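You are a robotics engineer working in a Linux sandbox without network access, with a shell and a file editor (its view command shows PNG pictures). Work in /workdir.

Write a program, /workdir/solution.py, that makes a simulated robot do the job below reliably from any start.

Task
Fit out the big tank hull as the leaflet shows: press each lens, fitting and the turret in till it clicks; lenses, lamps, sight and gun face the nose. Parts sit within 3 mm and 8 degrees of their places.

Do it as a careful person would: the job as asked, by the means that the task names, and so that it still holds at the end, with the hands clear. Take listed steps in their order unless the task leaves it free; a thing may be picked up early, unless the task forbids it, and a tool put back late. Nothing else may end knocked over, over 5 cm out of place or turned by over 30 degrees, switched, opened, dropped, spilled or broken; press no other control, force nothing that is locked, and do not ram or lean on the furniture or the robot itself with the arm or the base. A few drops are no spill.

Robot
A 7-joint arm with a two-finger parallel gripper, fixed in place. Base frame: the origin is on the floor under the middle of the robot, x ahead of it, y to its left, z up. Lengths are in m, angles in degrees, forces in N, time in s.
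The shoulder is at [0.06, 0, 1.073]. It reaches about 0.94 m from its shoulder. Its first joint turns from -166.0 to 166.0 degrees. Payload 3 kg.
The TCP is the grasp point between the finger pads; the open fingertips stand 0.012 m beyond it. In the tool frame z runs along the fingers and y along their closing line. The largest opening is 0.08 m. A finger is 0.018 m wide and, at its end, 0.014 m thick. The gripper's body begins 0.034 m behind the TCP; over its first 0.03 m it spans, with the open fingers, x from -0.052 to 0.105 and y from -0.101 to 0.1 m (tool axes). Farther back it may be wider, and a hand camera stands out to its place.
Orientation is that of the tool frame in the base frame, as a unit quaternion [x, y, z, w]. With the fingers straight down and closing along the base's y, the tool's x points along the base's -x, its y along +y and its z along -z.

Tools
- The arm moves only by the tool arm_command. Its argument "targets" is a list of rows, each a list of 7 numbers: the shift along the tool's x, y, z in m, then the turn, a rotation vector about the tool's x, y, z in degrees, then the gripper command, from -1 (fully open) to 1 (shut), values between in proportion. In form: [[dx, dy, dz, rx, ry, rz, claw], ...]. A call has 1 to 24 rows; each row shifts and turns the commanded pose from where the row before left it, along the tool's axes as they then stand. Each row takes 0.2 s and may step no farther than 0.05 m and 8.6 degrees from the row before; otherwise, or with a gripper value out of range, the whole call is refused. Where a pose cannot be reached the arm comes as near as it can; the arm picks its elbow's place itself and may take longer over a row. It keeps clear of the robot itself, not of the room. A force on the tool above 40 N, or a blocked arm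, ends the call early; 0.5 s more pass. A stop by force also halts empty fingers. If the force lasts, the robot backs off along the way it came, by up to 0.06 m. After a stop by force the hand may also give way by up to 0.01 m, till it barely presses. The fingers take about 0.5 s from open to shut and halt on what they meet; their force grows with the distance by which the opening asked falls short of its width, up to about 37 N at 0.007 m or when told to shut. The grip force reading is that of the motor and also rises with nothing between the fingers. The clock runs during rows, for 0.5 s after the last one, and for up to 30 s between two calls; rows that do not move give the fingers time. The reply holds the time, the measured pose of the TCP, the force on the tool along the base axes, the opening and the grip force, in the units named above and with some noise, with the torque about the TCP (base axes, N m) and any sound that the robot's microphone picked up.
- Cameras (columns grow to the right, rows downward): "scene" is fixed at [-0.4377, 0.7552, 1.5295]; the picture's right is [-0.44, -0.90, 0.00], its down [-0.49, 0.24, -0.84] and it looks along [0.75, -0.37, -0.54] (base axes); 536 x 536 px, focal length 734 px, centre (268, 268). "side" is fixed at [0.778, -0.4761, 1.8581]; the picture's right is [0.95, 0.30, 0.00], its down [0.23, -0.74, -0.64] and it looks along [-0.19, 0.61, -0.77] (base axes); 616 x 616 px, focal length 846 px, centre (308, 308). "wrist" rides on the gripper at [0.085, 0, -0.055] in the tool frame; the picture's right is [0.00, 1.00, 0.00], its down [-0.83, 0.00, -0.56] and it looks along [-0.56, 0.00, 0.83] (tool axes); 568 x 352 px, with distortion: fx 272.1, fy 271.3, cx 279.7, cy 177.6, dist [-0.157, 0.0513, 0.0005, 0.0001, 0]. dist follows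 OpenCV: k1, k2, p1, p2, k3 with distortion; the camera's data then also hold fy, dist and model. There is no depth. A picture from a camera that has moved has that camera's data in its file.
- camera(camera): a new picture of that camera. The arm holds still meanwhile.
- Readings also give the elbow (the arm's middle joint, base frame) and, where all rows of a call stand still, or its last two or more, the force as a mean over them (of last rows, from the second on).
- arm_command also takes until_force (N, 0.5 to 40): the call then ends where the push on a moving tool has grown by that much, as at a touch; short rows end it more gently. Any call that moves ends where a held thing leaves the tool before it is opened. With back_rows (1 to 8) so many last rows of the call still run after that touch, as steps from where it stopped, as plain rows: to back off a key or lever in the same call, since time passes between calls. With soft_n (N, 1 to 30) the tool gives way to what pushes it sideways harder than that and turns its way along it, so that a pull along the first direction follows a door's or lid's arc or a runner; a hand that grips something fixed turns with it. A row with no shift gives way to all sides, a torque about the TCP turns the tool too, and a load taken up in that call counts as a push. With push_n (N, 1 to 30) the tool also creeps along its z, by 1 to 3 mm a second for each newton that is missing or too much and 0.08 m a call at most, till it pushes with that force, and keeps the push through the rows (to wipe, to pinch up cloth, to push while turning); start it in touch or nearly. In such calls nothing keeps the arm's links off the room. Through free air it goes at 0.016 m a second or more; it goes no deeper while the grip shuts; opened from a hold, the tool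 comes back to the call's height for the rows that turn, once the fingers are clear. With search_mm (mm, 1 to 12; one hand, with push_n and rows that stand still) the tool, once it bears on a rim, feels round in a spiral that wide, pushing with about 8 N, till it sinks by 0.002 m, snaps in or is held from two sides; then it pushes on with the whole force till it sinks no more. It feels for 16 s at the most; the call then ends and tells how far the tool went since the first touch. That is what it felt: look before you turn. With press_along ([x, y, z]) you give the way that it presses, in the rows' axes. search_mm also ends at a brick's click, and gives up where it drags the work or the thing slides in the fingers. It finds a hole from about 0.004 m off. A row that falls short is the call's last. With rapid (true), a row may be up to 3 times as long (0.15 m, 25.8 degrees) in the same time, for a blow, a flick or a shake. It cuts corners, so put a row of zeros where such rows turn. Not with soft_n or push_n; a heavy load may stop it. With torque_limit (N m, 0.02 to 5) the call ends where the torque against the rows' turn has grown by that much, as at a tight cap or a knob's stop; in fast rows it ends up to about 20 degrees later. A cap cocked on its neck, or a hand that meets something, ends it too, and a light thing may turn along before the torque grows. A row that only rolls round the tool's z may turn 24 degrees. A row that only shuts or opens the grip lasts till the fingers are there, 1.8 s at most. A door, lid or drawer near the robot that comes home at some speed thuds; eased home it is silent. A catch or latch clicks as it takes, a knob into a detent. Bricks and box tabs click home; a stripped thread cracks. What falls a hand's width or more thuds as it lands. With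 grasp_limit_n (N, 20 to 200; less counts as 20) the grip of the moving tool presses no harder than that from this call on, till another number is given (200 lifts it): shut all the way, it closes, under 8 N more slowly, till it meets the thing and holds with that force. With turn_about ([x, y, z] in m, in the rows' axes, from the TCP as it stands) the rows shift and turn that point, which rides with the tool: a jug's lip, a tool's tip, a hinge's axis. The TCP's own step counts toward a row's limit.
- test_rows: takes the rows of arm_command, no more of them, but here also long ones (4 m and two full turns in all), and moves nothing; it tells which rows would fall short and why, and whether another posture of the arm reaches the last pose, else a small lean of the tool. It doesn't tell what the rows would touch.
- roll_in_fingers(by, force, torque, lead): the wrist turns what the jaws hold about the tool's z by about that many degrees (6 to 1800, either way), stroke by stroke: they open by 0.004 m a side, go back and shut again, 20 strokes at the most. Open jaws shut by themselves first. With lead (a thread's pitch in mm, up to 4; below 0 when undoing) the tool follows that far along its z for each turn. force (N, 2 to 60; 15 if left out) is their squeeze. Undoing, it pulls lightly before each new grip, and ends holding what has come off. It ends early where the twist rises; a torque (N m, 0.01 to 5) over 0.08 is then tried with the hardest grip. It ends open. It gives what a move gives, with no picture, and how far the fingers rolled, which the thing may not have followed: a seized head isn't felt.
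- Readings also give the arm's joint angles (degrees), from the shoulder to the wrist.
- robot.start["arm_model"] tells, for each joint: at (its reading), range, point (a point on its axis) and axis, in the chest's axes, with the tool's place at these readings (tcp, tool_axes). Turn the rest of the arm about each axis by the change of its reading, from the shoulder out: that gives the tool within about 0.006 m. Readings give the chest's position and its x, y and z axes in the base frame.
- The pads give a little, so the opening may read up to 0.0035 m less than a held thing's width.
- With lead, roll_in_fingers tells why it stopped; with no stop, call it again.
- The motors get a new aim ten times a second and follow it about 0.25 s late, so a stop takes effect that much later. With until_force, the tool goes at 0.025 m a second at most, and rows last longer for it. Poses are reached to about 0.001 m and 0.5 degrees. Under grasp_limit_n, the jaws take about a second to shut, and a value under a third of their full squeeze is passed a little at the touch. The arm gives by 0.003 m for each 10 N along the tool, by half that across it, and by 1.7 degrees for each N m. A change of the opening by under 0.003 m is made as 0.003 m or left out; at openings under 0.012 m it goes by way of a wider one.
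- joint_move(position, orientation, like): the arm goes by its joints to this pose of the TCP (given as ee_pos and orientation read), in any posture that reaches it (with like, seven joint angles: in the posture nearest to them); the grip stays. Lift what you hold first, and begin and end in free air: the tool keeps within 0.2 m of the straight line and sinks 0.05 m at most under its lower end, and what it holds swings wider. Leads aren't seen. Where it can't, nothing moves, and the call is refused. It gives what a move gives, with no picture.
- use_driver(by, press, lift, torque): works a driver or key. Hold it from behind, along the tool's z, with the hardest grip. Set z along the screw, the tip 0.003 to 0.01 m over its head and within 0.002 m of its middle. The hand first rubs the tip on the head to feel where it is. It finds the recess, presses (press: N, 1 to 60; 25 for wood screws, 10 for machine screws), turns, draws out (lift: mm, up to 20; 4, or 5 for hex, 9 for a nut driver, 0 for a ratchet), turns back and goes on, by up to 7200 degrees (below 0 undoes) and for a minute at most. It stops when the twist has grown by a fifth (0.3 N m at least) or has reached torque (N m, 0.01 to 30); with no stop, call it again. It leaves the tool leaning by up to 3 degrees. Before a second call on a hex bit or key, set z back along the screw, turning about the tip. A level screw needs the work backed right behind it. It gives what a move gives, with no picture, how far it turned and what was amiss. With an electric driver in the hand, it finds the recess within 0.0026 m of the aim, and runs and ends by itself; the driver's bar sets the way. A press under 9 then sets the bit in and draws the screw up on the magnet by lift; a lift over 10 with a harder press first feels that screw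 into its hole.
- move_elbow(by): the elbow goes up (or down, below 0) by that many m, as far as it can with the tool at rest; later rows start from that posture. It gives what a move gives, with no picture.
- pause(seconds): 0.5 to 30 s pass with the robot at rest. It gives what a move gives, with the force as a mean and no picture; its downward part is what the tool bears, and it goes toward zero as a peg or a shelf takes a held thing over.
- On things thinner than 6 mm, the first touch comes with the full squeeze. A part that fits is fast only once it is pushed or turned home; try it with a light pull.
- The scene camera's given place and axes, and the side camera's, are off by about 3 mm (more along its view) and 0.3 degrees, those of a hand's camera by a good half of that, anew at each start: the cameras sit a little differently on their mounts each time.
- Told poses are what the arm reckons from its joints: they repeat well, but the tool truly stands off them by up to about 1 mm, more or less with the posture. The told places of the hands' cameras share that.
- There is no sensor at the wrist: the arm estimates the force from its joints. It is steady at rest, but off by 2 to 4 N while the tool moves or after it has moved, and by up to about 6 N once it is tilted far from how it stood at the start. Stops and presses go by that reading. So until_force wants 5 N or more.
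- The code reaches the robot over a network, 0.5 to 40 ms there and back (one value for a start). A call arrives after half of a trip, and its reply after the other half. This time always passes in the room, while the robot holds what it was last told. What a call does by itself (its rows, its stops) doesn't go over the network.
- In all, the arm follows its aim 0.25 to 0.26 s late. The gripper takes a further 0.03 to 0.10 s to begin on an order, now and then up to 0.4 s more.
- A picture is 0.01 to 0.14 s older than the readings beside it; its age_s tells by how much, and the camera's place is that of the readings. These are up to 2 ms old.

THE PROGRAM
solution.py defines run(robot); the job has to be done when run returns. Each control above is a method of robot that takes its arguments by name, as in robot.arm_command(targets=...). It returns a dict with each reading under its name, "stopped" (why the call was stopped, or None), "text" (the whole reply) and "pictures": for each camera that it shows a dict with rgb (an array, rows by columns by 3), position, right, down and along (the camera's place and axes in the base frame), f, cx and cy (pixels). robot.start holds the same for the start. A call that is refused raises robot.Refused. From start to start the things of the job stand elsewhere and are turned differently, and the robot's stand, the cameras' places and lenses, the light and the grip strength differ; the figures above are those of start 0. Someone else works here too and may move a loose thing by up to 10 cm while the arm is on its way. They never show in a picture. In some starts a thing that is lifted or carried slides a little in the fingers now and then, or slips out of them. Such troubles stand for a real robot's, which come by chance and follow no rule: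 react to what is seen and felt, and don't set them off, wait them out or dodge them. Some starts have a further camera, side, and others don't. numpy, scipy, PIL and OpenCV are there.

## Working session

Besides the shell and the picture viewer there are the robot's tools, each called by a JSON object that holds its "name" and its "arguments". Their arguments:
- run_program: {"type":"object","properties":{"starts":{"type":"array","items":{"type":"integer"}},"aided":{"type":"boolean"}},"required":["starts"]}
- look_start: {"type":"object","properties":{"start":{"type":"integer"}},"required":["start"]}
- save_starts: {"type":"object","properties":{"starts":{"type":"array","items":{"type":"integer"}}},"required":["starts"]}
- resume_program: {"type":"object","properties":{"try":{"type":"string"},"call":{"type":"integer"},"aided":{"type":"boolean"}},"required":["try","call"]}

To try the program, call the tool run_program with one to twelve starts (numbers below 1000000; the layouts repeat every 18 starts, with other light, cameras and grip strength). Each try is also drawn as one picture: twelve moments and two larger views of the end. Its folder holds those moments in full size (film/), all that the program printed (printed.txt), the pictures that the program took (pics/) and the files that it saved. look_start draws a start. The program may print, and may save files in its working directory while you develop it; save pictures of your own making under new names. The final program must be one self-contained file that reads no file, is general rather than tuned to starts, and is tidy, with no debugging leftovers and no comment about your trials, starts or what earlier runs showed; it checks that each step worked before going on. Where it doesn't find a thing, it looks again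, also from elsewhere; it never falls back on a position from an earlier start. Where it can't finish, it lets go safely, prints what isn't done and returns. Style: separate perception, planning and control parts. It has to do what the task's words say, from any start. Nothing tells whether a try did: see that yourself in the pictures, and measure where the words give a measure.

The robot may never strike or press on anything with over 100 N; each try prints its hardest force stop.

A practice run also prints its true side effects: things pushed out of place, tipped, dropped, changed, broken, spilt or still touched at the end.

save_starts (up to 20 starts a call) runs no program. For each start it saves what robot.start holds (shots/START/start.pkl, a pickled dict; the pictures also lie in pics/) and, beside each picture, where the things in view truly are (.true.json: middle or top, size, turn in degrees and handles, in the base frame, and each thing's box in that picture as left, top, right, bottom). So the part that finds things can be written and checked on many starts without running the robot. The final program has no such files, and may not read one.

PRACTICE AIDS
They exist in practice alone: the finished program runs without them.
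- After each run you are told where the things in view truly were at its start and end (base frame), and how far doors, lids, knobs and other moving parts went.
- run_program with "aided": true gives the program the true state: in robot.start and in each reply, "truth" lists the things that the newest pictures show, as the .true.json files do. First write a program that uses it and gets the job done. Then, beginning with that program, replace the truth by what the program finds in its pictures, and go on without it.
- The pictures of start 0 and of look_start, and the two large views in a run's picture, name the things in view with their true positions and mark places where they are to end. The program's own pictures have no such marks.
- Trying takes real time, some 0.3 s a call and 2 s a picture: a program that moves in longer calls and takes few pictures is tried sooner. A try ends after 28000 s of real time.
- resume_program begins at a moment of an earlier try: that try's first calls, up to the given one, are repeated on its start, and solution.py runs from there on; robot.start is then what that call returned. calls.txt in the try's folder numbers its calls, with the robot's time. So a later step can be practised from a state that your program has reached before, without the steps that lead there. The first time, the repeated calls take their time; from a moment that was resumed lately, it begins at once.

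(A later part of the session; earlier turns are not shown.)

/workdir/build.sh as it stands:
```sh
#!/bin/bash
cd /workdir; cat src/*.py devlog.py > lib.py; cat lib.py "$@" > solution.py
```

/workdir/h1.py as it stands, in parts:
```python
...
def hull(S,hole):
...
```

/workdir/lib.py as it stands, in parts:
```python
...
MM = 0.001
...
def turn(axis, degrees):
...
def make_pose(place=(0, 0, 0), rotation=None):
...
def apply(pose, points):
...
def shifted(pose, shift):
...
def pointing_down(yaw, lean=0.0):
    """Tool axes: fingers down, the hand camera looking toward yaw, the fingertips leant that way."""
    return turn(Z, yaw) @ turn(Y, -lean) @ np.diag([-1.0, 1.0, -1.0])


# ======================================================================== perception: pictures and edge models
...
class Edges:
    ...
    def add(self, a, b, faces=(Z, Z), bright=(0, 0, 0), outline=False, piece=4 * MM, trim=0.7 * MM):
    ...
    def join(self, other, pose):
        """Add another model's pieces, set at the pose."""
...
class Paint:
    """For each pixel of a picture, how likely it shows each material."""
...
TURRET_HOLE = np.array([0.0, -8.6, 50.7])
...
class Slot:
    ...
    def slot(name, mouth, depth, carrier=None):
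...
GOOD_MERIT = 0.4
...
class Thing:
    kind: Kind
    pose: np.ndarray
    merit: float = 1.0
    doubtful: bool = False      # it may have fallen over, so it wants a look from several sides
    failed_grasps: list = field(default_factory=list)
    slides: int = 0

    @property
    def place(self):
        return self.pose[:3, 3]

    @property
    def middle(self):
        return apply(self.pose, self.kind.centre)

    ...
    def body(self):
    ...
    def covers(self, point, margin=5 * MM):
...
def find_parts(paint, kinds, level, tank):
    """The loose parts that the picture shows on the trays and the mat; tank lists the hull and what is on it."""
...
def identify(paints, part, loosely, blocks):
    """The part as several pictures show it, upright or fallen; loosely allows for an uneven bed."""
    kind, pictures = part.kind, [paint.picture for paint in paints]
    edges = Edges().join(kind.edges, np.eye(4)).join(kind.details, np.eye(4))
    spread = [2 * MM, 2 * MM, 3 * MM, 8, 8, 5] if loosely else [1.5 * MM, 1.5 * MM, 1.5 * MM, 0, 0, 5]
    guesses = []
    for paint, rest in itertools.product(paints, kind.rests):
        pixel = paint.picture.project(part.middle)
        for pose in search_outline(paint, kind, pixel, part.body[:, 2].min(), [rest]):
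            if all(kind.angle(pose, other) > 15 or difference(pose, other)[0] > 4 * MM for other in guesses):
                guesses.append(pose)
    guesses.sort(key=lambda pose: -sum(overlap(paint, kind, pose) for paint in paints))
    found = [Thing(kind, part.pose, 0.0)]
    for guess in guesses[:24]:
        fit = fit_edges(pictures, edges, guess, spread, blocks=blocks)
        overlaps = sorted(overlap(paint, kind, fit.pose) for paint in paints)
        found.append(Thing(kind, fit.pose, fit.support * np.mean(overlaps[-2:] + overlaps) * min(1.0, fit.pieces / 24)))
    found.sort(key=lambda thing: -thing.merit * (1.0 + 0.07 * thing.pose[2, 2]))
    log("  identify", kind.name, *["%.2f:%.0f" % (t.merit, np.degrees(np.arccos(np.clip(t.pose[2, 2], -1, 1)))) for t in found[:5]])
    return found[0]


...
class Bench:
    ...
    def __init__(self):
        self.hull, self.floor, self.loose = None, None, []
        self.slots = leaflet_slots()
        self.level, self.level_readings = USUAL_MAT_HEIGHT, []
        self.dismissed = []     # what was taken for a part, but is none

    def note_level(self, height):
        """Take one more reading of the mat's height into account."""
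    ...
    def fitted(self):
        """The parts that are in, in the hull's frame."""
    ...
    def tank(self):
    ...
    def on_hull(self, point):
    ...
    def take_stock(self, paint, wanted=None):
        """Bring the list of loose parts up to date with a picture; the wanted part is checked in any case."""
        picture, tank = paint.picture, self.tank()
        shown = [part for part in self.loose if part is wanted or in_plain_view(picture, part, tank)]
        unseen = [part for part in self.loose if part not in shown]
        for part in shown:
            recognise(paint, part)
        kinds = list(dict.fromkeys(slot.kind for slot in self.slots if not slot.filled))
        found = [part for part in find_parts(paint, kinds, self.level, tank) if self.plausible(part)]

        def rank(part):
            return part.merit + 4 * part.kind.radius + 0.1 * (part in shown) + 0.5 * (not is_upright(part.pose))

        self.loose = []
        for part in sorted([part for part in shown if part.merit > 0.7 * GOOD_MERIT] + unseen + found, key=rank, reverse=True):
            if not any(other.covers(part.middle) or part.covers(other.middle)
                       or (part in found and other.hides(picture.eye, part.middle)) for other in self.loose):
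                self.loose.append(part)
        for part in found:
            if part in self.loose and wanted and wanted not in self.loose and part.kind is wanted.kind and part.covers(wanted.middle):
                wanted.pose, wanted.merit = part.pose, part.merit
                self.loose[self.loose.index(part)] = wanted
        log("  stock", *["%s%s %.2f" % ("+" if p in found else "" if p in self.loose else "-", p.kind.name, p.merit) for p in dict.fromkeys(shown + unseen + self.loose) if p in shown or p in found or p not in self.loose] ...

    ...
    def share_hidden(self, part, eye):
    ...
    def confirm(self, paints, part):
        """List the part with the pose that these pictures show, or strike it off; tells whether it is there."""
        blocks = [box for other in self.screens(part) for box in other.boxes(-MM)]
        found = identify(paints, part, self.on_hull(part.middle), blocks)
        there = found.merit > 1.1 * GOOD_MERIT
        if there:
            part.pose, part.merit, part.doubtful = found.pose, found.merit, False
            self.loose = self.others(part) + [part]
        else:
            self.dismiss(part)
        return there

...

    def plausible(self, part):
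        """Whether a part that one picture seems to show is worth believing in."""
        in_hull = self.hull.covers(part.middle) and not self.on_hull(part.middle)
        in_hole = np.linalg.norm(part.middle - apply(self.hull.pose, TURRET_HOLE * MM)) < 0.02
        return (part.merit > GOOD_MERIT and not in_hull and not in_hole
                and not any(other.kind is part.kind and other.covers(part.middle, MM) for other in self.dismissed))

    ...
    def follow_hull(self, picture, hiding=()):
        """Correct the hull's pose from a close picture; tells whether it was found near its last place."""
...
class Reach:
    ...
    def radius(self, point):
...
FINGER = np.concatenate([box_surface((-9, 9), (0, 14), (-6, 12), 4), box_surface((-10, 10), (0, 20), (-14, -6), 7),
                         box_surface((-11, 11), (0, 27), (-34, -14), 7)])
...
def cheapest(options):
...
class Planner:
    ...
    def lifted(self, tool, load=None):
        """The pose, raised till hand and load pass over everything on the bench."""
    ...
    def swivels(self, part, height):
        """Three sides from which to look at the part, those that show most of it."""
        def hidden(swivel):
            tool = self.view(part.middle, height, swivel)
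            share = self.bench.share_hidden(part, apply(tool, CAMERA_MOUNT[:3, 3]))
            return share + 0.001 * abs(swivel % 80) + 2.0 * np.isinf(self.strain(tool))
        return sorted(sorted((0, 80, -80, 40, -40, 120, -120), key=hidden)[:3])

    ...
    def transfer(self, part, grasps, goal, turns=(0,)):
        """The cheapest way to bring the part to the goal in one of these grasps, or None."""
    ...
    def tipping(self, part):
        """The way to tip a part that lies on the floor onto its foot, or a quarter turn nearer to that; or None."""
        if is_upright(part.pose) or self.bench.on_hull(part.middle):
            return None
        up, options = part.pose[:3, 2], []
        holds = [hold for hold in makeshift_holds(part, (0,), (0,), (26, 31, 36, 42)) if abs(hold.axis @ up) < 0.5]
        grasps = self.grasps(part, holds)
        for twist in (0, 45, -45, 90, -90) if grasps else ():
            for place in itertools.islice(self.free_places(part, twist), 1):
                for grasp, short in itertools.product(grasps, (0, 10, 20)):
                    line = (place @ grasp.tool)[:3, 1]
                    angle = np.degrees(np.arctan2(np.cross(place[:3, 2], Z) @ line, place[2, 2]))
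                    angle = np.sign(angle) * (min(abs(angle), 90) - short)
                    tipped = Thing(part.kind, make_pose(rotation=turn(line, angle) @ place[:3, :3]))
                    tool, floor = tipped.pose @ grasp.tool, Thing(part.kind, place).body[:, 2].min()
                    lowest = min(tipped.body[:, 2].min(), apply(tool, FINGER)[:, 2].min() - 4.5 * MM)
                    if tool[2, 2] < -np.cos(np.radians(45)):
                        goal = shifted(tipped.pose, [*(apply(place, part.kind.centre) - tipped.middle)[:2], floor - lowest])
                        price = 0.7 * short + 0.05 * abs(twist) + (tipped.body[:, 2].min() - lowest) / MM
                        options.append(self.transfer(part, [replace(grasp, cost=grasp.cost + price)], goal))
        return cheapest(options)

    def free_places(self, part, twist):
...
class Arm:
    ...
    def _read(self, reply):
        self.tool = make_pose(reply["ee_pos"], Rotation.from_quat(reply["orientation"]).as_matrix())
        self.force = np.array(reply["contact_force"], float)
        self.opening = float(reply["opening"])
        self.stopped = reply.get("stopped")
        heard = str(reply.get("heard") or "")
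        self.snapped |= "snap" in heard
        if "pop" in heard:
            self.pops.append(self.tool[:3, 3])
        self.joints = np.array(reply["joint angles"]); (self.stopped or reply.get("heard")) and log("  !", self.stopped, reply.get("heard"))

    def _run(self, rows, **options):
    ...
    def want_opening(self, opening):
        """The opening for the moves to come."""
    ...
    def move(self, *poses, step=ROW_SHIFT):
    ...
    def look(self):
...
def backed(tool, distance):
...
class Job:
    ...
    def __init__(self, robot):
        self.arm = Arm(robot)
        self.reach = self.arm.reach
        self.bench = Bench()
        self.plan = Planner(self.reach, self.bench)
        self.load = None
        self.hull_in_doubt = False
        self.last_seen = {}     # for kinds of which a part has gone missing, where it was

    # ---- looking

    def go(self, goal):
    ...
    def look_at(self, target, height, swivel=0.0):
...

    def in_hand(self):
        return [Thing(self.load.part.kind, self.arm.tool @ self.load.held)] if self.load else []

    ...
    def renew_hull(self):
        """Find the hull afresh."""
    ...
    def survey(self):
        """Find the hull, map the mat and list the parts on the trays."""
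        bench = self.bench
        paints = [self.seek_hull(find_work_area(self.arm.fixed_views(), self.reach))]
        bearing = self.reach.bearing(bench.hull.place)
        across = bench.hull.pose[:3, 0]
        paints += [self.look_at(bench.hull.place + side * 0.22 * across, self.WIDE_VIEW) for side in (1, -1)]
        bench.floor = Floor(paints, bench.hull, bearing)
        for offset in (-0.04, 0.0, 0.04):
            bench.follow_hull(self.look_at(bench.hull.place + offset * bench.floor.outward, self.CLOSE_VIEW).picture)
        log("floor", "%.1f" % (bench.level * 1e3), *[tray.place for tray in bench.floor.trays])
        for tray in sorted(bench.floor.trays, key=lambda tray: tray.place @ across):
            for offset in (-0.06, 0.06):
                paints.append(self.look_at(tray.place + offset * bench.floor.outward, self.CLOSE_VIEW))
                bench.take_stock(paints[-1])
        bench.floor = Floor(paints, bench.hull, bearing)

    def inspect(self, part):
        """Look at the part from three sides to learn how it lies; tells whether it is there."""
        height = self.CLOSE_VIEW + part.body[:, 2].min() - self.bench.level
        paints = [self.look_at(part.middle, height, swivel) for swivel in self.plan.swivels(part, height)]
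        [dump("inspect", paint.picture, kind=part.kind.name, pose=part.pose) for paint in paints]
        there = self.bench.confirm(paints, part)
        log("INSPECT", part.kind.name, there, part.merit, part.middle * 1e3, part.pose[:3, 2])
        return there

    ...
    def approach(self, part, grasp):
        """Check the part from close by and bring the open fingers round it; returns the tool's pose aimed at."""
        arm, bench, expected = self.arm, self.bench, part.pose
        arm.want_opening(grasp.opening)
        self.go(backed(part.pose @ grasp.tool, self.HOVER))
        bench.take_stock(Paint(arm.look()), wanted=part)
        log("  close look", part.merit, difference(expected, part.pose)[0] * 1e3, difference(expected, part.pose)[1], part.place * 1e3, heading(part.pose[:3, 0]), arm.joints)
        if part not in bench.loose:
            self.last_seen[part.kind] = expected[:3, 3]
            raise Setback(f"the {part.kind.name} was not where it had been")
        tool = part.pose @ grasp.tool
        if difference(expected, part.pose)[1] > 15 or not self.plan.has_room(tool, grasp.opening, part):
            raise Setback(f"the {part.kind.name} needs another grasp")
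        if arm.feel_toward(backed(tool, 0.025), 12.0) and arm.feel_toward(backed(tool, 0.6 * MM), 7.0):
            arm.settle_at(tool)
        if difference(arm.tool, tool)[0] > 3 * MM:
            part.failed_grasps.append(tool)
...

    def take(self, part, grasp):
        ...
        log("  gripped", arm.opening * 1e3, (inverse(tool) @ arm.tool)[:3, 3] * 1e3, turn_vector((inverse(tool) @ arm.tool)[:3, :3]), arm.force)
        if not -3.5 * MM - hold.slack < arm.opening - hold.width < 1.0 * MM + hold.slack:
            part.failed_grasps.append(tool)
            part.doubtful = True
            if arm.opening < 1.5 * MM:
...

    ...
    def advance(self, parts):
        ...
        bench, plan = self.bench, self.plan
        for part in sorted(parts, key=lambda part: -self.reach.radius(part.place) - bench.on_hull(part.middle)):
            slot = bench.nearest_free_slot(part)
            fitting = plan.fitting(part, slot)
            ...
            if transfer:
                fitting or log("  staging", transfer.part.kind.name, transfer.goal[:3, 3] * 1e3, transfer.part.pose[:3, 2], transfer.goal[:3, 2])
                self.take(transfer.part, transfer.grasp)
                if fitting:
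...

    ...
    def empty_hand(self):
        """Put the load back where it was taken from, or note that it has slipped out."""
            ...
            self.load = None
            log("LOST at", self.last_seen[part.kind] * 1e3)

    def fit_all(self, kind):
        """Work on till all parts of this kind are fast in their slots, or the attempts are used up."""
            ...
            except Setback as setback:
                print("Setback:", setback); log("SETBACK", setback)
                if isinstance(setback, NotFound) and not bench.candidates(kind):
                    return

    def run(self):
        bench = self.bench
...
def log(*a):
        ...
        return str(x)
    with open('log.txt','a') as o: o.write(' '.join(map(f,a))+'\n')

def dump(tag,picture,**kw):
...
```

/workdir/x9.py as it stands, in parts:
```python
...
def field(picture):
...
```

```bash
cd /workdir && cp -r src src_023 && python - <<'EOF'
import re
def sub(path, old, new, n=1):
    s=open(path).read(); assert s.count(old)>=1, (path, old); assert n!=1 or s.count(old)==1,(path,old,s.count(old)); open(path,'w').write(s.replace(old,new))
F='src/40_find.py';P='src/50_plan.py';J='src/70_job.py';A='src/60_arm.py';G='src/10_geometry.py'
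# refuted poses
sub(F,"""    failed_grasps: list = field(default_factory=list)
""","""    failed_grasps: list = field(default_factory=list)
    refuted: list = field(default_factory=list)     # poses that the fingers have shown to be wrong
""")
sub(F,"""    found.sort(key=lambda thing: -thing.merit * (1.0 + 0.07 * thing.pose[2, 2]))
""","""    found.sort(key=lambda thing: -thing.merit * (1.0 + 0.07 * thing.pose[2, 2])
               * (0.75 if any(kind.angle(thing.pose, wrong) < 20 for wrong in part.refuted) else 1.0))
""")
sub(F,"""        self.dismissed = []     # what was taken for a part, but is none
""","""        self.dismissed = []     # what was taken for a part, but is none
        self.dropped = set()    # kinds of which a part has slipped out of the fingers
""")
sub(F,"""        found = [part for part in find_parts(paint, kinds, self.level, tank) if self.plausible(part)]
""","""        found = [replace(part, doubtful=part.kind in self.dropped)
                 for part in find_parts(paint, kinds, self.level, tank) if self.plausible(part)]
""")
sub(F,"""        there = found.merit > 1.1 * GOOD_MERIT
""","""        there = found.merit > 1.1 * GOOD_MERIT and not self.in_tank(found.middle)
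""")
sub(F,"""    def plausible(self, part):
        \"\"\"Whether a part that one picture seems to show is worth believing in.\"\"\"
        in_hull = self.hull.covers(part.middle) and not self.on_hull(part.middle)
        in_hole = np.linalg.norm(part.middle - apply(self.hull.pose, TURRET_HOLE * MM)) < 0.02
        return (part.merit > GOOD_MERIT and not in_hull and not in_hole
""","""    def in_tank(self, point):
        \"\"\"Whether the point lies within the hull, its turret ring or a part that is fitted.\"\"\"
        return ((self.hull.covers(point, 0.0) and not self.on_hull(point))
                or np.linalg.norm(point - apply(self.hull.pose, TURRET_HOLE * MM)) < 0.02
                or any(part.covers(point, 2 * MM) for part in self.tank()[1:]))

    def plausible(self, part):
        \"\"\"Whether a part that one picture seems to show is worth believing in.\"\"\"
        return (part.merit > GOOD_MERIT and not self.in_tank(part.middle)
""")
sub(F,"self.hull.covers(point, 0.0) and","self.hull.covers(point, 3 * MM) and")
# planner
sub(P,"""        \"\"\"Three sides from which to look at the part, those that show most of it.\"\"\"""","""        \"\"\"Sides from which to look at the part, first those that show most of it.\"\"\"""")
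sub(P,"return sorted(sorted((0, 80, -80, 40, -40, 120, -120), key=hidden)[:3])","return sorted((0, 80, -80, 40, -40, 120, -120), key=hidden)")
sub(P,"""                for grasp, short in itertools.product(grasps, (0, 10, 20)):
                    line = (place @ grasp.tool)[:3, 1]
                    angle = np.degrees(np.arctan2(np.cross(place[:3, 2], Z) @ line, place[2, 2]))
                    angle = np.sign(angle) * (min(abs(angle), 90) - short)
                    tipped = Thing(part.kind, make_pose(rotation=turn(line, angle) @ place[:3, :3]))
                    tool, floor = tipped.pose @ grasp.tool, Thing(part.kind, place).body[:, 2].min()
                    lowest = min(tipped.body[:, 2].min(), apply(tool, FINGER)[:, 2].min() - 4.5 * MM)
                    if tool[2, 2] < -np.cos(np.radians(45)):
                        goal = shifted(tipped.pose, [*(apply(place, part.kind.centre) - tipped.middle)[:2], floor - lowest])
                        price = 0.7 * short + 0.05 * abs(twist) + (tipped.body[:, 2].min() - lowest) / MM
                        options.append(self.transfer(part, [replace(grasp, cost=grasp.cost + price)], goal))
        return cheapest(options)
""","""                options += [self.tipping_at(part, place, replace(grasp, cost=grasp.cost + 0.05 * abs(twist)), short)
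                            for grasp, short in itertools.product(grasps, (0, 6, 12, 20))]
        return cheapest(options)

    def tipping_at(self, part, place, grasp, short):
        \"\"\"The transfer that tips the part at this place, but for so many degrees, which it falls by itself; or None.\"\"\"
        line = (place @ grasp.tool)[:3, 1]
        needed = np.degrees(np.arctan2(np.cross(place[:3, 2], Z) @ line, place[2, 2]))
        angle = np.sign(needed) * (min(abs(needed), 90) - short)
        tipped = Thing(part.kind, make_pose(rotation=turn(line, angle) @ place[:3, :3]))
        tool, floor = tipped.pose @ grasp.tool, Thing(part.kind, place).body[:, 2].min()
        falls_back = 39 < abs(needed - angle) < 80
        if falls_back or tool[2, 2] > -np.cos(np.radians(45)):
            return None
        lowest = min(tipped.body[:, 2].min(), apply(tool, FINGER)[:, 2].min() - 4.5 * MM)
        goal = shifted(tipped.pose, [*(apply(place, part.kind.centre) - tipped.middle)[:2], floor - lowest])
        price = 0.7 * short + (tipped.body[:, 2].min() - lowest) / MM
        return self.transfer(part, [replace(grasp, cost=grasp.cost + price)], goal)
""")
# job
sub(J,"""        self.last_seen = {}     # for kinds of which a part has gone missing, where it was
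""","""        self.last_seen = {}     # for kinds of which a part has gone missing, where it was
        self.tried = []         # the places at which the hand has gone for a part
""")
sub(J,"""        height = self.CLOSE_VIEW + part.body[:, 2].min() - self.bench.level
        paints = [self.look_at(part.middle, height, swivel) for swivel in self.plan.swivels(part, height)]
        [dump("inspect", paint.picture, kind=part.kind.name, pose=part.pose) for paint in paints]
""","""        paints = self.look_round(part, 3)
        log([dump("inspect", paint.picture, kind=part.kind.name, pose=part.pose) for paint in paints] and "")
""")
sub(J,"""    def in_hand(self):
""","""    def look_round(self, part, count):
        \"\"\"So many close pictures of the part, from the sides that show it best.\"\"\"
        height = self.CLOSE_VIEW + part.body[:, 2].min() - self.bench.level
        return [self.look_at(part.middle, height, swivel) for swivel in sorted(self.plan.swivels(part, height)[:count])]

    def in_hand(self):
""")
sub(J,"""        arm.want_opening(grasp.opening)
        self.go(backed(part.pose @ grasp.tool, self.HOVER))
        bench.take_stock(Paint(arm.look()), wanted=part)
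""","""        hover = backed(part.pose @ grasp.tool, self.HOVER)
        paints = self.look_round(part, 1) if bench.share_hidden(part, apply(hover, arm.mount[:3, 3])) > 0.3 else []
        arm.want_opening(grasp.opening)
        self.go(hover)
        log("  hidden", bench.share_hidden(part, apply(hover, arm.mount[:3, 3])))
        bench.take_stock(paints[0] if paints else Paint(arm.look()), wanted=part)
""")
sub(J,"""arm.opening - hold.width < 1.0 * MM + hold.slack:
            part.failed_grasps.append(tool)
""","""arm.opening - hold.width < 0.5 * MM + hold.slack:
            part.failed_grasps.append(tool)
            part.refuted.append(part.pose)
""")
sub(J,"""        for part in sorted(parts, key=lambda part: -self.reach.radius(part.place) - bench.on_hull(part.middle)):
""","""
        def urgency(part):
            tries = sum(np.linalg.norm(place - part.middle) < 0.015 for place in self.tried)
            return bench.on_hull(part.middle) + self.reach.radius(part.place) - 0.4 * tries

        for part in sorted(parts, key=urgency, reverse=True):
""")
sub(J,"""                fitting or log("  staging", transfer.part.kind.name, transfer.goal[:3, 3] * 1e3, transfer.part.pose[:3, 2], transfer.goal[:3, 2])
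""","""                log(*([] if fitting else ["  staging", transfer.part.kind.name, transfer.goal[:3, 3] * 1e3, transfer.part.pose[:3, 2], transfer.goal[:3, 2]]))
                self.tried.append(part.middle)
""")
sub(J,"""            self.load = None
            log("LOST at\"""","""            self.bench.dropped.add(part.kind)
            self.load = None
            log("LOST at\"""")
sub(J,"""                print("Setback:", setback); log("SETBACK", setback)
""","""                print("Setback:", setback)
                log("SETBACK", setback)
""")
s=open(J).read()
s=s[:s.index("    def run(self):")]+'''    def withdraw(self):
        """Put down what is still in the fingers and take the hand up, clear of the work."""
        for _ in range(4):
            try:
                if self.load:
                    self.empty_hand()
                else:
                    self.arm.move(shifted(self.plan.lifted(self.arm.tool), 0.06 * Z))
                    return
            except Setback as setback:
                print("Setback:", setback)

    def fit_out(self):
        """Go through the leaflet's steps, and once more through those that are left undone."""
        bench = self.bench
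        for kind in 2 * list(dict.fromkeys(slot.kind for slot in bench.slots)):
            undone = [slot for slot in bench.slots if slot.kind is kind and not slot.fast]
            if undone and all(slot.carrier is None or slot.carrier.fast for slot in undone):
                self.fit_all(kind)

    def run(self):
        for _ in range(3):
            try:
                self.survey()
            except Setback as setback:
                print("Setback:", setback)
            else:
                self.fit_out()
                break
        self.withdraw()
        undone = [slot.kind.name for slot in self.bench.slots if not slot.fast]
        print("Not fitted: " + ", ".join(undone) if undone else "All parts have clicked home.")


def run(robot):
    Job(robot).run()
'''
open(J,'w').write(s)
sub(J,"""            bench.follow_hull(self.look_at(bench.hull.place + offset * bench.floor.outward, self.CLOSE_VIEW).picture)
""","""            paint = self.look_at(bench.hull.place + offset * bench.floor.outward, self.CLOSE_VIEW)
            if not bench.follow_hull(paint.picture):
                self.renew_hull()
""")
sub(A,"""        self.joints = np.array(reply["joint angles"]); (self.stopped or reply.get("heard")) and log("  !", self.stopped, reply.get("heard"))
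""","""        log(*(["  !", self.stopped, reply.get("heard")] if self.stopped or reply.get("heard") else []), setattr(self, "joints", np.array(reply["joint angles"])) or "")
""")
sub('devlog.py',"""    with open('log.txt','a')""","""    if not any(not isinstance(x,str) or x for x in a): return
    with open('log.txt','a')""")
sub(G,"""np.diag([-1.0, 1.0, -1.0])

""","""np.diag([-1.0, 1.0, -1.0])
""")
EOF
cat > final.sh <<'EOF'
#!/bin/bash
# tidy build: no logging
cd /workdir; cat src/*.py | grep -v '^\s*\(log\|dump\)(' | python -c "
import sys,re
s=sys.stdin.read()
s=re.sub(r'\n+(# =====)',r'\n\n\n\1',s)
sys.stdout.write(s)" > solution.py; python -m py_compile solution.py; grep -n 'log(\|dump(' solution.py | grep -v 'np.log('
EOF
chmod +x final.sh; ./final.sh; wc -l solution.py; awk 'length>130' solution.py | wc -l; python -m pyflakes solution.py 2>&1 | head; ./build.sh; grep -n swivels *.py | grep -v "lib.py\|solution.py"
```

```text
331:# For each material: log(red/green), log(blue/green) and log(lightness) against the fingers' grey, then their spreads.
2076 solution.py
2
python3.13: No module named pyflakes
```

{"name": "run_program", "arguments": {"starts": [112,113,114,115,116,117,118,119,120,121,122,123]}}

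```text
start 112: the program ran to its end; ended at 429 s after 379 calls; force stops 0; side effects: none; picture: runs/024_start112/film.png
truly, at the start (base frame, m): big tank hull middle [0.663, 0.305, 0.769], turned 124.0 degrees; foil lens block middle [0.452, 0.383, 0.752], turned -53.0 degrees; foil lens block middle [0.718, 0.12, 0.752], turned -46.0 degrees; model headlamp middle [0.411, 0.446, 0.753], turned -65.0 degrees; model headlamp middle [0.764, 0.081, 0.753], turned -30.0 degrees; big stowage locker middle [0.519, 0.427, 0.752], turned -54.0 degrees; big stowage locker middle [0.76, 0.177, 0.752], turned -44.0 degrees; engine grille middle [0.472, 0.498, 0.752], turned -62.0 degrees; engine grille middle [0.814, 0.229, 0.752], turned -36.0 degrees; model fuel drum middle [0.587, 0.477, 0.756], turned -51.0 degrees; model fuel drum middle [0.859, 0.28, 0.756], turned -45.0 degrees; big gun turret middle [0.891, 0.147, 0.767], turned -40.0 degrees; foil gun sight middle [0.812, 0.037, 0.753], turned -45.0 degrees; round cupola middle [0.543, 0.544, 0.751], turned -57.0 degrees; blue kitting tray middle [0.498, 0.467, 0.747], turned -57.0 degrees
truly, at the end (base frame, m): big tank hull middle [0.663, 0.306, 0.769], turned 124.0 degrees; foil lens block middle [0.696, 0.36, 0.8], turned 124.0 degrees; foil lens block middle [0.725, 0.317, 0.8], turned 124.0 degrees; model headlamp middle [0.708, 0.393, 0.8], turned 124.0 degrees; model headlamp middle [0.76, 0.316, 0.8], turned 124.0 degrees; big stowage locker middle [0.636, 0.349, 0.801], turned -56.0 degrees; big stowage locker middle [0.693, 0.266, 0.801], turned -56.0 degrees; engine grille middle [0.602, 0.292, 0.8], turned -56.0 degrees; engine grille middle [0.627, 0.255,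 0.8], turned -56.0 degrees; model fuel drum middle [0.566, 0.266, 0.797], turned 124.0 degrees; model fuel drum middle [0.589, 0.231, 0.797], turned -56.0 degrees; big gun turret middle [0.711, 0.338, 0.804], turned 124.0 degrees; foil gun sight middle [0.685, 0.308, 0.827], turned 124.0 degrees; round cupola middle [0.653, 0.313, 0.825], turned -69.0 degrees; leaflet middle [0.871, 0.485, 0.883], turned -43.0 degrees; blue kitting tray middle [0.836, 0.159, 0.747], turned -40.0 degrees
Setback: the locker has slid in the fingers
All parts have clicked home.

start 113: the program ran to its end; ended at 354 s after 356 calls; force stops 0; side effects: none; picture: runs/024_start113/film.png
truly, at the start (base frame, m): big tank hull middle [0.32, 0.624, 0.769], turned 5.0 degrees; foil lens block middle [0.162, 0.49, 0.752], turned 13.0 degrees; foil lens block middle [0.493, 0.509, 0.752], turned -13.0 degrees; model headlamp middle [0.088, 0.478, 0.753], turned 1.0 degrees; model headlamp middle [0.553, 0.502, 0.753], turned 3.0 degrees; big stowage locker middle [0.149, 0.569, 0.752], turned 12.0 degrees; big stowage locker middle [0.496, 0.579, 0.752], turned -11.0 degrees; engine grille middle [0.066, 0.555, 0.752], turned 4.0 degrees; engine grille middle [0.513, 0.653, 0.752], turned -3.0 degrees; model fuel drum middle [0.131, 0.652, 0.756], turned 15.0 degrees; model fuel drum middle [0.522, 0.72, 0.756], turned -12.0 degrees; big gun turret middle [0.622, 0.627, 0.767], turned -7.0 degrees; foil gun sight middle [0.617, 0.492, 0.753], turned -12.0 degrees; round cupola middle [0.052, 0.639, 0.751], turned 9.0 degrees; blue kitting tray middle [0.104, 0.567, 0.747], turned 9.0 degrees
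truly, at the end (base frame, m): big tank hull middle [0.321, 0.623, 0.769], turned 5.0 degrees; foil lens block middle [0.3, 0.563, 0.8], turned 6.0 degrees; foil lens block middle [0.352, 0.568, 0.8], turned 5.0 degrees; model headlamp middle [0.283, 0.533, 0.8], turned 5.0 degrees; model headlamp middle [0.375, 0.542, 0.8], turned 6.0 degrees; big stowage locker middle [0.271, 0.616, 0.801], turned 6.0 degrees; big stowage locker middle [0.371, 0.626, 0.801], turned 5.0 degrees; engine grille middle [0.293, 0.679, 0.8], turned 5.0 degrees; engine grille middle [0.337, 0.683, 0.8], turned 6.0 degrees; model fuel drum middle [0.29, 0.724, 0.797], turned 5.0 degrees; model fuel drum middle [0.332, 0.728, 0.797], turned 7.0 degrees; big gun turret middle [0.326, 0.566, 0.804], turned 5.0 degrees; foil gun sight middle [0.312, 0.602, 0.827], turned 6.0 degrees; round cupola middle [0.331, 0.628, 0.825], turned -40.0 degrees; leaflet middle [0.296, 0.865, 0.883], turned 2.0 degrees; blue kitting tray middle [0.104, 0.567, 0.747], turned 9.0 degrees
All parts have clicked home.

start 114: the program ran to its end; ended at 360 s after 363 calls; force stops 0; side effects: none; picture: runs/024_start114/film.png
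truly, at the start (base frame, m): big tank hull middle [0.635, -0.21, 0.769], turned -79.0 degrees; foil lens block middle [0.591, 0.0, 0.752], turned -80.0 degrees; foil lens block middle [0.522, -0.38, 0.752], turned -97.0 degrees; model headlamp middle [0.583, 0.075, 0.753], turned -92.0 degrees; model headlamp middle [0.521, -0.44, 0.753], turned -81.0 degrees; big stowage locker middle [0.67, 0.009, 0.752], turned -81.0 degrees; big stowage locker middle [0.592, -0.376, 0.752], turned -95.0 degrees; engine grille middle [0.662, 0.093, 0.752], turned -89.0 degrees; engine grille middle [0.667, -0.384, 0.752], turned -87.0 degrees; model fuel drum middle [0.754, 0.022, 0.756], turned -78.0 degrees; model fuel drum middle [0.735, -0.387, 0.756], turned -96.0 degrees; big gun turret middle [0.653, -0.496, 0.767], turned -91.0 degrees; foil gun sight middle [0.518, -0.505, 0.753], turned -96.0 degrees; round cupola middle [0.746, 0.102, 0.751], turned -84.0 degrees
truly, at the end (base frame, m): big tank hull middle [0.634, -0.211, 0.769], turned -81.0 degrees; foil lens block middle [0.573, -0.195, 0.8], turned -80.0 degrees; foil lens block middle [0.581, -0.246, 0.8], turned -81.0 degrees; model headlamp middle [0.542, -0.179, 0.8], turned -81.0 degrees; model headlamp middle [0.557, -0.27, 0.8], turned -81.0 degrees; big stowage locker middle [0.624, -0.161, 0.801], turned -81.0 degrees; big stowage locker middle [0.64, -0.261, 0.801], turned -80.0 degrees; engine grille middle [0.688, -0.18, 0.8], turned -81.0 degrees; engine grille middle [0.695, -0.223, 0.8], turned -81.0 degrees; model fuel drum middle [0.732, -0.173, 0.797], turned 99.0 degrees; model fuel drum middle [0.739, -0.215, 0.797], turned -80.0 degrees; big gun turret middle [0.577, -0.22, 0.804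], turned -81.0 degrees; foil gun sight middle [0.613, -0.203, 0.827], turned -80.0 degrees; round cupola middle [0.64, -0.221, 0.825], turned -134.0 degrees; blue kitting tray middle [0.626, -0.446, 0.747], turned -91.0 degrees; leaflet middle [0.921, -0.186, 0.883], turned -90.0 degrees
All parts have clicked home.

start 115: the program ran to its end; ended at 370 s after 367 calls; force stops 0; side effects: none; picture: runs/024_start115/film.png
truly, at the start (base frame, m): big tank hull middle [0.654, 0.384, 0.769], turned -51.0 degrees; foil lens block middle [0.454, 0.45, 0.752], turned -24.0 degrees; foil lens block middle [0.718, 0.153, 0.752], turned -52.0 degrees; model headlamp middle [0.388, 0.485, 0.753], turned -36.0 degrees; model headlamp middle [0.76, 0.109, 0.753], turned -36.0 degrees; big stowage locker middle [0.492, 0.52, 0.752], turned -25.0 degrees; big stowage locker middle [0.765, 0.205, 0.752], turned -50.0 degrees; engine grille middle [0.417, 0.56, 0.752], turned -33.0 degrees; engine grille middle [0.825, 0.251, 0.752], turned -42.0 degrees; model fuel drum middle [0.527, 0.598, 0.756], turned -22.0 degrees; model fuel drum middle [0.875, 0.297, 0.756], turned -51.0 degrees; big gun turret middle [0.893, 0.162, 0.767], turned -46.0 degrees; foil gun sight middle [0.803, 0.061, 0.753], turned -51.0 degrees; round cupola middle [0.457, 0.635, 0.751], turned -28.0 degrees
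truly, at the end (base frame, m): big tank hull middle [0.654, 0.383, 0.769], turned -51.0 degrees; foil lens block middle [0.592, 0.367, 0.8], turned -51.0 degrees; foil lens block middle [0.625, 0.327, 0.8], turned -51.0 degrees; model headlamp middle [0.558, 0.365, 0.8], turned -51.0 degrees; model headlamp middle [0.616, 0.294, 0.8], turned -51.0 degrees; big stowage locker middle [0.621, 0.421, 0.801], turned -51.0 degrees; big stowage locker middle [0.684, 0.343, 0.801], turned -51.0 degrees; engine grille middle [0.685, 0.437, 0.8], turned -51.0 degrees; engine grille middle [0.713, 0.403, 0.8], turned -51.0 degrees; model fuel drum middle [0.721, 0.464, 0.797], turned -51.0 degrees; model fuel drum middle [0.747, 0.432, 0.797], turned -51.0 degrees; big gun turret middle [0.608, 0.348, 0.804], turned -52.0 degrees; foil gun sight middle [0.632, 0.38, 0.827], turned -51.0 degrees; round cupola middle [0.664, 0.377, 0.825], turned -28.0 degrees; leaflet middle [0.824, 0.545, 0.883], turned -47.0 degrees; blue kitting tray middle [0.454, 0.546, 0.747], turned -28.0 degrees
Setback: a move was stopped: stopped in row 7: the held thing left the tool; the commanded pose is now the measured one
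All parts have clicked home.

start 116: the program ran to its end; ended at 334 s after 330 calls; force stops 0; side effects: none; picture: runs/024_start116/film.png
truly, at the start (base frame, m): big tank hull middle [0.505, 0.32, 0.769], turned -50.0 degrees; foil lens block middle [0.275, 0.4, 0.752], turned -56.0 degrees; foil lens block middle [0.567, 0.146, 0.752], turned -61.0 degrees; model headlamp middle [0.238, 0.465, 0.753], turned -68.0 degrees; model headlamp middle [0.601, 0.097, 0.753], turned -45.0 degrees; big stowage locker middle [0.345, 0.441, 0.752], turned -57.0 degrees; big stowage locker middle [0.622, 0.19, 0.752], turned -59.0 degrees; engine grille middle [0.302, 0.514, 0.752], turned -65.0 degrees; engine grille middle [0.688, 0.226, 0.752], turned -51.0 degrees; model fuel drum middle [0.416, 0.488, 0.756], turned -54.0 degrees; model fuel drum middle [0.744, 0.264, 0.756], turned -60.0 degrees; big gun turret middle [0.741, 0.127, 0.767], turned -55.0 degrees; foil gun sight middle [0.636, 0.042, 0.753], turned -60.0 degrees; round cupola middle [0.375, 0.557, 0.751], turned -60.0 degrees; blue kitting tray middle [0.69, 0.153, 0.747], turned -55.0 degrees
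truly, at the end (base frame, m): big tank hull middle [0.505, 0.321, 0.769], turned -49.0 degrees; foil lens block middle [0.444, 0.303, 0.8], turned -49.0 degrees; foil lens block middle [0.478, 0.263, 0.8], turned -49.0 degrees; model headlamp middle [0.41, 0.299, 0.8], turned -49.0 degrees; model headlamp middle [0.47, 0.23, 0.8], turned -49.0 degrees; big stowage locker middle [0.471, 0.358, 0.801], turned -49.0 degrees; big stowage locker middle [0.536, 0.282, 0.801], turned -49.0 degrees; engine grille middle [0.534, 0.376, 0.8], turned -49.0 degrees; engine grille middle [0.563, 0.342, 0.8], turned -49.0 degrees; model fuel drum middle [0.569, 0.404, 0.797], turned -49.0 degrees; model fuel drum middle [0.597, 0.373, 0.797], turned -49.0 degrees; big gun turret middle [0.461, 0.283, 0.804], turned -49.0 degrees; foil gun sight middle [0.483, 0.316, 0.827], turned -49.0 degrees; round cupola middle [0.515, 0.316, 0.825], turned -80.0 degrees; blue kitting tray middle [0.326, 0.482, 0.747], turned -60.0 degrees; leaflet middle [0.719, 0.5, 0.883], turned -42.0 degrees
All parts have clicked home.

start 117: the program ran to its end; ended at 391 s after 374 calls; force stops 0; side effects: none; picture: runs/024_start117/film.png
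truly, at the start (base frame, m): big tank hull middle [0.288, 0.658, 0.769], turned 11.0 degrees; foil lens block middle [0.096, 0.577, 0.752], turned 5.0 degrees; foil lens block middle [0.439, 0.545, 0.752], turned -12.0 degrees; model headlamp middle [0.021, 0.576, 0.753], turned -7.0 degrees; model headlamp middle [0.499, 0.539, 0.753], turned 4.0 degrees; big stowage locker middle [0.094, 0.657, 0.752], turned 4.0 degrees; big stowage locker middle [0.441, 0.615, 0.752], turned -10.0 degrees; engine grille middle [0.009, 0.656, 0.752], turned -4.0 degrees; engine grille middle [0.457, 0.689, 0.752], turned -2.0 degrees; model fuel drum middle [0.087, 0.742, 0.756], turned 7.0 degrees; model fuel drum middle [0.466, 0.757, 0.756], turned -11.0 degrees; big gun turret middle [0.567, 0.665, 0.767], turned -6.0 degrees; foil gun sight middle [0.564, 0.53, 0.753], turned -11.0 degrees; round cupola middle [0.007, 0.741, 0.751], turned 1.0 degrees
truly, at the end (base frame, m): big tank hull middle [0.288, 0.657, 0.769], turned 11.0 degrees; foil lens block middle [0.273, 0.595, 0.8], turned 11.0 degrees; foil lens block middle [0.324, 0.605, 0.8], turned 12.0 degrees; model headlamp middle [0.259, 0.564, 0.8], turned 11.0 degrees; model headlamp middle [0.349, 0.582, 0.8], turned 11.0 degrees; big stowage locker middle [0.239, 0.646, 0.801], turned 11.0 degrees; big stowage locker middle [0.338, 0.665, 0.801], turned 11.0 degrees; engine grille middle [0.255, 0.71, 0.8], turned 11.0 degrees; engine grille middle [0.299, 0.718, 0.8], turned 11.0 degrees; model fuel drum middle [0.248, 0.754, 0.797], turned 11.0 degrees; model fuel drum middle [0.289, 0.762, 0.797], turned 12.0 degrees; big gun turret middle [0.299, 0.601, 0.804], turned 11.0 degrees; foil gun sight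 middle [0.281, 0.636, 0.827], turned 12.0 degrees; round cupola middle [0.298, 0.664, 0.825], turned -39.0 degrees; leaflet middle [0.293, 0.904, 0.883], turned 0.0 degrees; blue kitting tray middle [0.515, 0.643, 0.747], turned -6.0 degrees
Setback: the grille was not where it had been
Setback: the grille was not where it had been
All parts have clicked home.

start 118: the program ran to its end; ended at 469 s after 399 calls; force stops 0; side effects: none; picture: runs/024_start118/film.png
truly, at the start (base frame, m): big tank hull middle [0.669, 0.305, 0.769], turned 149.0 degrees; foil lens block middle [0.463, 0.387, 0.752], turned -35.0 degrees; foil lens block middle [0.7, 0.066, 0.752], turned -51.0 degrees; model headlamp middle [0.405, 0.434, 0.753], turned -47.0 degrees; model headlamp middle [0.742, 0.023, 0.753], turned -35.0 degrees; big stowage locker middle [0.513, 0.449, 0.752], turned -36.0 degrees; big stowage locker middle [0.746, 0.119, 0.752], turned -49.0 degrees; engine grille middle [0.447, 0.503, 0.752], turned -44.0 degrees; engine grille middle [0.804, 0.166, 0.752], turned -41.0 degrees; model fuel drum middle [0.563, 0.519, 0.756], turned -33.0 degrees; model fuel drum middle [0.854, 0.213, 0.756], turned -50.0 degrees; big gun turret middle [0.874, 0.078, 0.767], turned -45.0 degrees; foil gun sight middle [0.786, -0.025, 0.753], turned -50.0 degrees; round cupola middle [0.501, 0.569, 0.751], turned -39.0 degrees; blue kitting tray middle [0.481, 0.481, 0.747], turned -39.0 degrees
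truly, at the end (base frame, m): big tank hull middle [0.669, 0.305, 0.769], turned 149.0 degrees; foil lens block middle [0.677, 0.368, 0.8], turned 148.0 degrees; foil lens block middle [0.721, 0.341, 0.8], turned 149.0 degrees; model headlamp middle [0.675, 0.403, 0.8], turned 149.0 degrees; model headlamp middle [0.753, 0.355, 0.8], turned 149.0 degrees; big stowage locker middle [0.627, 0.333, 0.801], turned -31.0 degrees; big stowage locker middle [0.713, 0.281, 0.801], turned -32.0 degrees; engine grille middle [0.62, 0.267, 0.8], turned -32.0 degrees; engine grille middle [0.657, 0.244, 0.8], turned -32.0 degrees; model fuel drum middle [0.597, 0.228, 0.797], turned -32.0 degrees; model fuel drum middle [0.633, 0.207, 0.797], turned -31.0 degrees; big gun turret middle [0.699, 0.355, 0.804], turned 149.0 degrees; foil gun sight middle [0.689, 0.316, 0.827], turned 148.0 degrees; round cupola middle [0.657, 0.307, 0.825], turned -70.0 degrees; leaflet middle [0.826, 0.472, 0.883], turned -45.0 degrees; blue kitting tray middle [0.82, 0.094, 0.747], turned -45.0 degrees
All parts have clicked home.

start 119: the program ran to its end; ended at 385 s after 369 calls; force stops 0; side effects: none; picture: runs/024_start119/film.png
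truly, at the start (base frame, m): big tank hull middle [0.674, 0.337, 0.769], turned -44.0 degrees; foil lens block middle [0.491, 0.422, 0.752], turned -45.0 degrees; foil lens block middle [0.723, 0.161, 0.752], turned -45.0 degrees; model headlamp middle [0.441, 0.478, 0.753], turned -57.0 degrees; model headlamp middle [0.77, 0.123, 0.753], turned -29.0 degrees; big stowage locker middle [0.551, 0.475, 0.752], turned -46.0 degrees; big stowage locker middle [0.763, 0.219, 0.752], turned -43.0 degrees; engine grille middle [0.494, 0.538, 0.752], turned -54.0 degrees; engine grille middle [0.816, 0.272, 0.752], turned -35.0 degrees; model fuel drum middle [0.611, 0.535, 0.756], turned -43.0 degrees; model fuel drum middle [0.86, 0.324, 0.756], turned -44.0 degrees; big gun turret middle [0.895, 0.192, 0.767], turned -39.0 degrees; foil gun sight middle [0.819, 0.08, 0.753], turned -44.0 degrees; round cupola middle [0.558, 0.595, 0.751], turned -49.0 degrees; blue kitting tray middle [0.525, 0.512, 0.747], turned -49.0 degrees
truly, at the end (base frame, m): big tank hull middle [0.672, 0.336, 0.769], turned -44.0 degrees; foil lens block middle [0.613, 0.312, 0.8], turned -43.0 degrees; foil lens block middle [0.65, 0.276, 0.8], turned -44.0 degrees; model headlamp middle [0.579, 0.306, 0.8], turned -44.0 degrees; model headlamp middle [0.645, 0.242, 0.8], turned -44.0 degrees; big stowage locker middle [0.634, 0.37, 0.801], turned -44.0 degrees; big stowage locker middle [0.707, 0.3, 0.801], turned -44.0 degrees; engine grille middle [0.696, 0.393, 0.8], turned -44.0 degrees; engine grille middle [0.728, 0.362, 0.8], turned -44.0 degrees; model fuel drum middle [0.728, 0.425, 0.797], turned 136.0 degrees; model fuel drum middle [0.759, 0.395, 0.797], turned -44.0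 degrees; big gun turret middle [0.632, 0.295, 0.804], turned -44.0 degrees; foil gun sight middle [0.65, 0.33, 0.827], turned -44.0 degrees; round cupola middle [0.683, 0.331, 0.825], turned -41.0 degrees; blue kitting tray middle [0.525, 0.512, 0.747], turned -49.0 degrees; blue kitting tray middle [0.839, 0.202, 0.747], turned -39.0 degrees
Setback: the drum was not where it had been
Setback: the drum was not where it had been
All parts have clicked home.

start 120: the program ran to its end; ended at 348 s after 347 calls; force stops 0; side effects: none; picture: runs/024_start120/film.png
truly, at the start (base frame, m): big tank hull middle [0.612, 0.403, 0.769], turned -61.0 degrees; foil lens block middle [0.399, 0.435, 0.752], turned -33.0 degrees; foil lens block middle [0.65, 0.179, 0.752], turned -53.0 degrees; model headlamp middle [0.339, 0.48, 0.753], turned -45.0 degrees; model headlamp middle [0.691, 0.135, 0.753], turned -37.0 degrees; big stowage locker middle [0.447, 0.499, 0.752], turned -34.0 degrees; big stowage locker middle [0.697, 0.231, 0.752], turned -51.0 degrees; engine grille middle [0.379, 0.55, 0.752], turned -42.0 degrees; engine grille middle [0.757, 0.277, 0.752], turned -43.0 degrees; model fuel drum middle [0.494, 0.57, 0.756], turned -31.0 degrees; model fuel drum middle [0.808, 0.322, 0.756], turned -52.0 degrees; big gun turret middle [0.825, 0.186, 0.767], turned -47.0 degrees; foil gun sight middle [0.734, 0.086, 0.753], turned -52.0 degrees; round cupola middle [0.43, 0.618, 0.751], turned -37.0 degrees; blue kitting tray middle [0.414, 0.53, 0.747], turned -37.0 degrees
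truly, at the end (base frame, m): big tank hull middle [0.612, 0.403, 0.769], turned -61.0 degrees; foil lens block middle [0.548, 0.397, 0.8], turned -60.0 degrees; foil lens block middle [0.574, 0.352, 0.8], turned -61.0 degrees; model headlamp middle [0.514, 0.401, 0.8], turned -60.0 degrees; model headlamp middle [0.559, 0.321, 0.8], turned -61.0 degrees; big stowage locker middle [0.585, 0.446, 0.801], turned -60.0 degrees; big stowage locker middle [0.635, 0.358, 0.801], turned -61.0 degrees; engine grille middle [0.651, 0.451, 0.8], turned -61.0 degrees; engine grille middle [0.673, 0.412, 0.8], turned -60.0 degrees; model fuel drum middle [0.691, 0.472, 0.797], turned 120.0 degrees; model fuel drum middle [0.712, 0.435, 0.797], turned -61.0 degrees; big gun turret middle [0.561, 0.375, 0.804], turned -60.0 degrees; foil gun sight middle [0.589, 0.403, 0.827], turned -61.0 degrees; round cupola middle [0.621, 0.396, 0.825], turned -56.0 degrees; leaflet middle [0.796, 0.554, 0.883], turned -45.0 degrees; blue kitting tray middle [0.414, 0.53, 0.747], turned -37.0 degrees
All parts have clicked home.

start 121: the program ran to its end; ended at 385 s after 351 calls; force stops 0; side effects: none; picture: runs/024_start121/film.png
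truly, at the start (base frame, m): big tank hull middle [0.636, 0.348, 0.769], turned 124.0 degrees; foil lens block middle [0.406, 0.448, 0.752], turned -57.0 degrees; foil lens block middle [0.698, 0.172, 0.752], turned -66.0 degrees; model headlamp middle [0.37, 0.513, 0.753], turned -69.0 degrees; model headlamp middle [0.728, 0.12, 0.753], turned -50.0 degrees; big stowage locker middle [0.476, 0.487, 0.752], turned -58.0 degrees; big stowage locker middle [0.756, 0.211, 0.752], turned -64.0 degrees; engine grille middle [0.435, 0.561, 0.752], turned -66.0 degrees; engine grille middle [0.825, 0.242, 0.752], turned -56.0 degrees; model fuel drum middle [0.548, 0.533, 0.756], turned -55.0 degrees; model fuel drum middle [0.884, 0.275, 0.756], turned -65.0 degrees; big gun turret middle [0.87, 0.139, 0.767], turned -60.0 degrees; foil gun sight middle [0.758, 0.062, 0.753], turned -65.0 degrees; round cupola middle [0.509, 0.603, 0.751], turned -61.0 degrees; blue kitting tray middle [0.458, 0.529, 0.747], turned -61.0 degrees
truly, at the end (base frame, m): big tank hull middle [0.636, 0.349, 0.769], turned 124.0 degrees; foil lens block middle [0.669, 0.403, 0.8], turned 124.0 degrees; foil lens block middle [0.699, 0.36, 0.8], turned 124.0 degrees; model headlamp middle [0.681, 0.435, 0.8], turned 125.0 degrees; model headlamp middle [0.733, 0.359, 0.8], turned 124.0 degrees; big stowage locker middle [0.609, 0.391, 0.801], turned -56.0 degrees; big stowage locker middle [0.666, 0.308, 0.801], turned -55.0 degrees; engine grille middle [0.576, 0.334, 0.8], turned -55.0 degrees; engine grille middle [0.6, 0.298, 0.8], turned -55.0 degrees; model fuel drum middle [0.539, 0.308, 0.797], turned -56.0 degrees; model fuel drum middle [0.563, 0.273, 0.797], turned 124.0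 degrees; big gun turret middle [0.684, 0.381, 0.804], turned 124.0 degrees; foil gun sight middle [0.658, 0.35, 0.827], turned 124.0 degrees; round cupola middle [0.626, 0.355, 0.825], turned -84.0 degrees; leaflet middle [0.826, 0.543, 0.883], turned -45.0 degrees; blue kitting tray middle [0.821, 0.168, 0.747], turned -60.0 degrees
All parts have clicked home.

start 122: the program ran to its end; ended at 343 s after 344 calls; force stops 0; side effects: none; picture: runs/024_start122/film.png
truly, at the start (base frame, m): big tank hull middle [0.633, 0.341, 0.769], turned -44.0 degrees; foil lens block middle [0.486, 0.441, 0.752], turned -26.0 degrees; foil lens block middle [0.675, 0.126, 0.752], turned -52.0 degrees; model headlamp middle [0.421, 0.478, 0.753], turned -38.0 degrees; model headlamp middle [0.717, 0.083, 0.753], turned -36.0 degrees; big stowage locker middle [0.526, 0.51, 0.752], turned -27.0 degrees; big stowage locker middle [0.722, 0.178, 0.752], turned -50.0 degrees; engine grille middle [0.452, 0.552, 0.752], turned -35.0 degrees; engine grille middle [0.782, 0.224, 0.752], turned -42.0 degrees; model fuel drum middle [0.564, 0.587, 0.756], turned -24.0 degrees; model fuel drum middle [0.832, 0.27, 0.756], turned -51.0 degrees; big gun turret middle [0.85, 0.135, 0.767], turned -46.0 degrees; foil gun sight middle [0.759, 0.034, 0.753], turned -51.0 degrees; round cupola middle [0.494, 0.626, 0.751], turned -30.0 degrees
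truly, at the end (base frame, m): big tank hull middle [0.63, 0.34, 0.769], turned -44.0 degrees; foil lens block middle [0.572, 0.316, 0.8], turned -44.0 degrees; foil lens block middle [0.609, 0.28, 0.8], turned -45.0 degrees; model headlamp middle [0.538, 0.31, 0.8], turned -44.0 degrees; model headlamp middle [0.604, 0.246, 0.8], turned -44.0 degrees; big stowage locker middle [0.593, 0.373, 0.801], turned -44.0 degrees; big stowage locker middle [0.665, 0.303, 0.801], turned -44.0 degrees; engine grille middle [0.655, 0.397, 0.8], turned -44.0 degrees; engine grille middle [0.687, 0.366, 0.8], turned -44.0 degrees; model fuel drum middle [0.687, 0.428, 0.797], turned -44.0 degrees; model fuel drum middle [0.717, 0.399, 0.797], turned -43.0 degrees; big gun turret middle [0.59, 0.298, 0.804], turned -44.0 degrees; foil gun sight middle [0.609, 0.333, 0.827], turned -44.0 degrees; round cupola middle [0.641, 0.335, 0.825], turned -25.0 degrees; blue kitting tray middle [0.489, 0.537, 0.747], turned -30.0 degrees; blue kitting tray middle [0.796, 0.152, 0.747], turned -46.0 degrees
All parts have clicked home.

start 123: the program ran to its end; ended at 380 s after 345 calls; force stops 0; side effects: none; picture: runs/024_start123/film.png
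truly, at the start (base frame, m): big tank hull middle [0.616, 0.327, 0.769], turned 136.0 degrees; foil lens block middle [0.457, 0.421, 0.752], turned -20.0 degrees; foil lens block middle [0.665, 0.169, 0.752], turned -47.0 degrees; model headlamp middle [0.388, 0.451, 0.753], turned -32.0 degrees; model headlamp middle [0.711, 0.13, 0.753], turned -31.0 degrees; big stowage locker middle [0.489, 0.494, 0.752], turned -21.0 degrees; big stowage locker middle [0.707, 0.226, 0.752], turned -45.0 degrees; engine grille middle [0.412, 0.528, 0.752], turned -29.0 degrees; engine grille middle [0.762, 0.277, 0.752], turned -37.0 degrees; model fuel drum middle [0.519, 0.574, 0.756], turned -18.0 degrees; model fuel drum middle [0.808, 0.328, 0.756], turned -46.0 degrees; big gun turret middle [0.838, 0.195, 0.767], turned -41.0 degrees; foil gun sight middle [0.758, 0.086, 0.753], turned -46.0 degrees; round cupola middle [0.446, 0.606, 0.751], turned -24.0 degrees
truly, at the end (base frame, m): big tank hull middle [0.617, 0.327, 0.769], turned 136.0 degrees; foil lens block middle [0.639, 0.387, 0.8], turned 136.0 degrees; foil lens block middle [0.676, 0.35, 0.8], turned 137.0 degrees; model headlamp middle [0.644, 0.421, 0.8], turned 136.0 degrees; model headlamp middle [0.71, 0.356, 0.8], turned 136.0 degrees; big stowage locker middle [0.582, 0.364, 0.801], turned -44.0 degrees; big stowage locker middle [0.654, 0.293, 0.801], turned -45.0 degrees; engine grille middle [0.56, 0.301, 0.8], turned -44.0 degrees; engine grille middle [0.592, 0.27, 0.8], turned -44.0 degrees; model fuel drum middle [0.529, 0.268, 0.797], turned -44.0 degrees; model fuel drum middle [0.559, 0.239, 0.797], turned -45.0 degrees; big gun turret middle [0.657, 0.368, 0.804], turned 136.0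 degrees; foil gun sight middle [0.638, 0.333, 0.827], turned 136.0 degrees; round cupola middle [0.606, 0.331, 0.825], turned -39.0 degrees; blue kitting tray middle [0.783, 0.207, 0.747], turned -41.0 degrees; leaflet middle [0.809, 0.57, 0.883], turned -45.0 degrees
All parts have clicked home.
```

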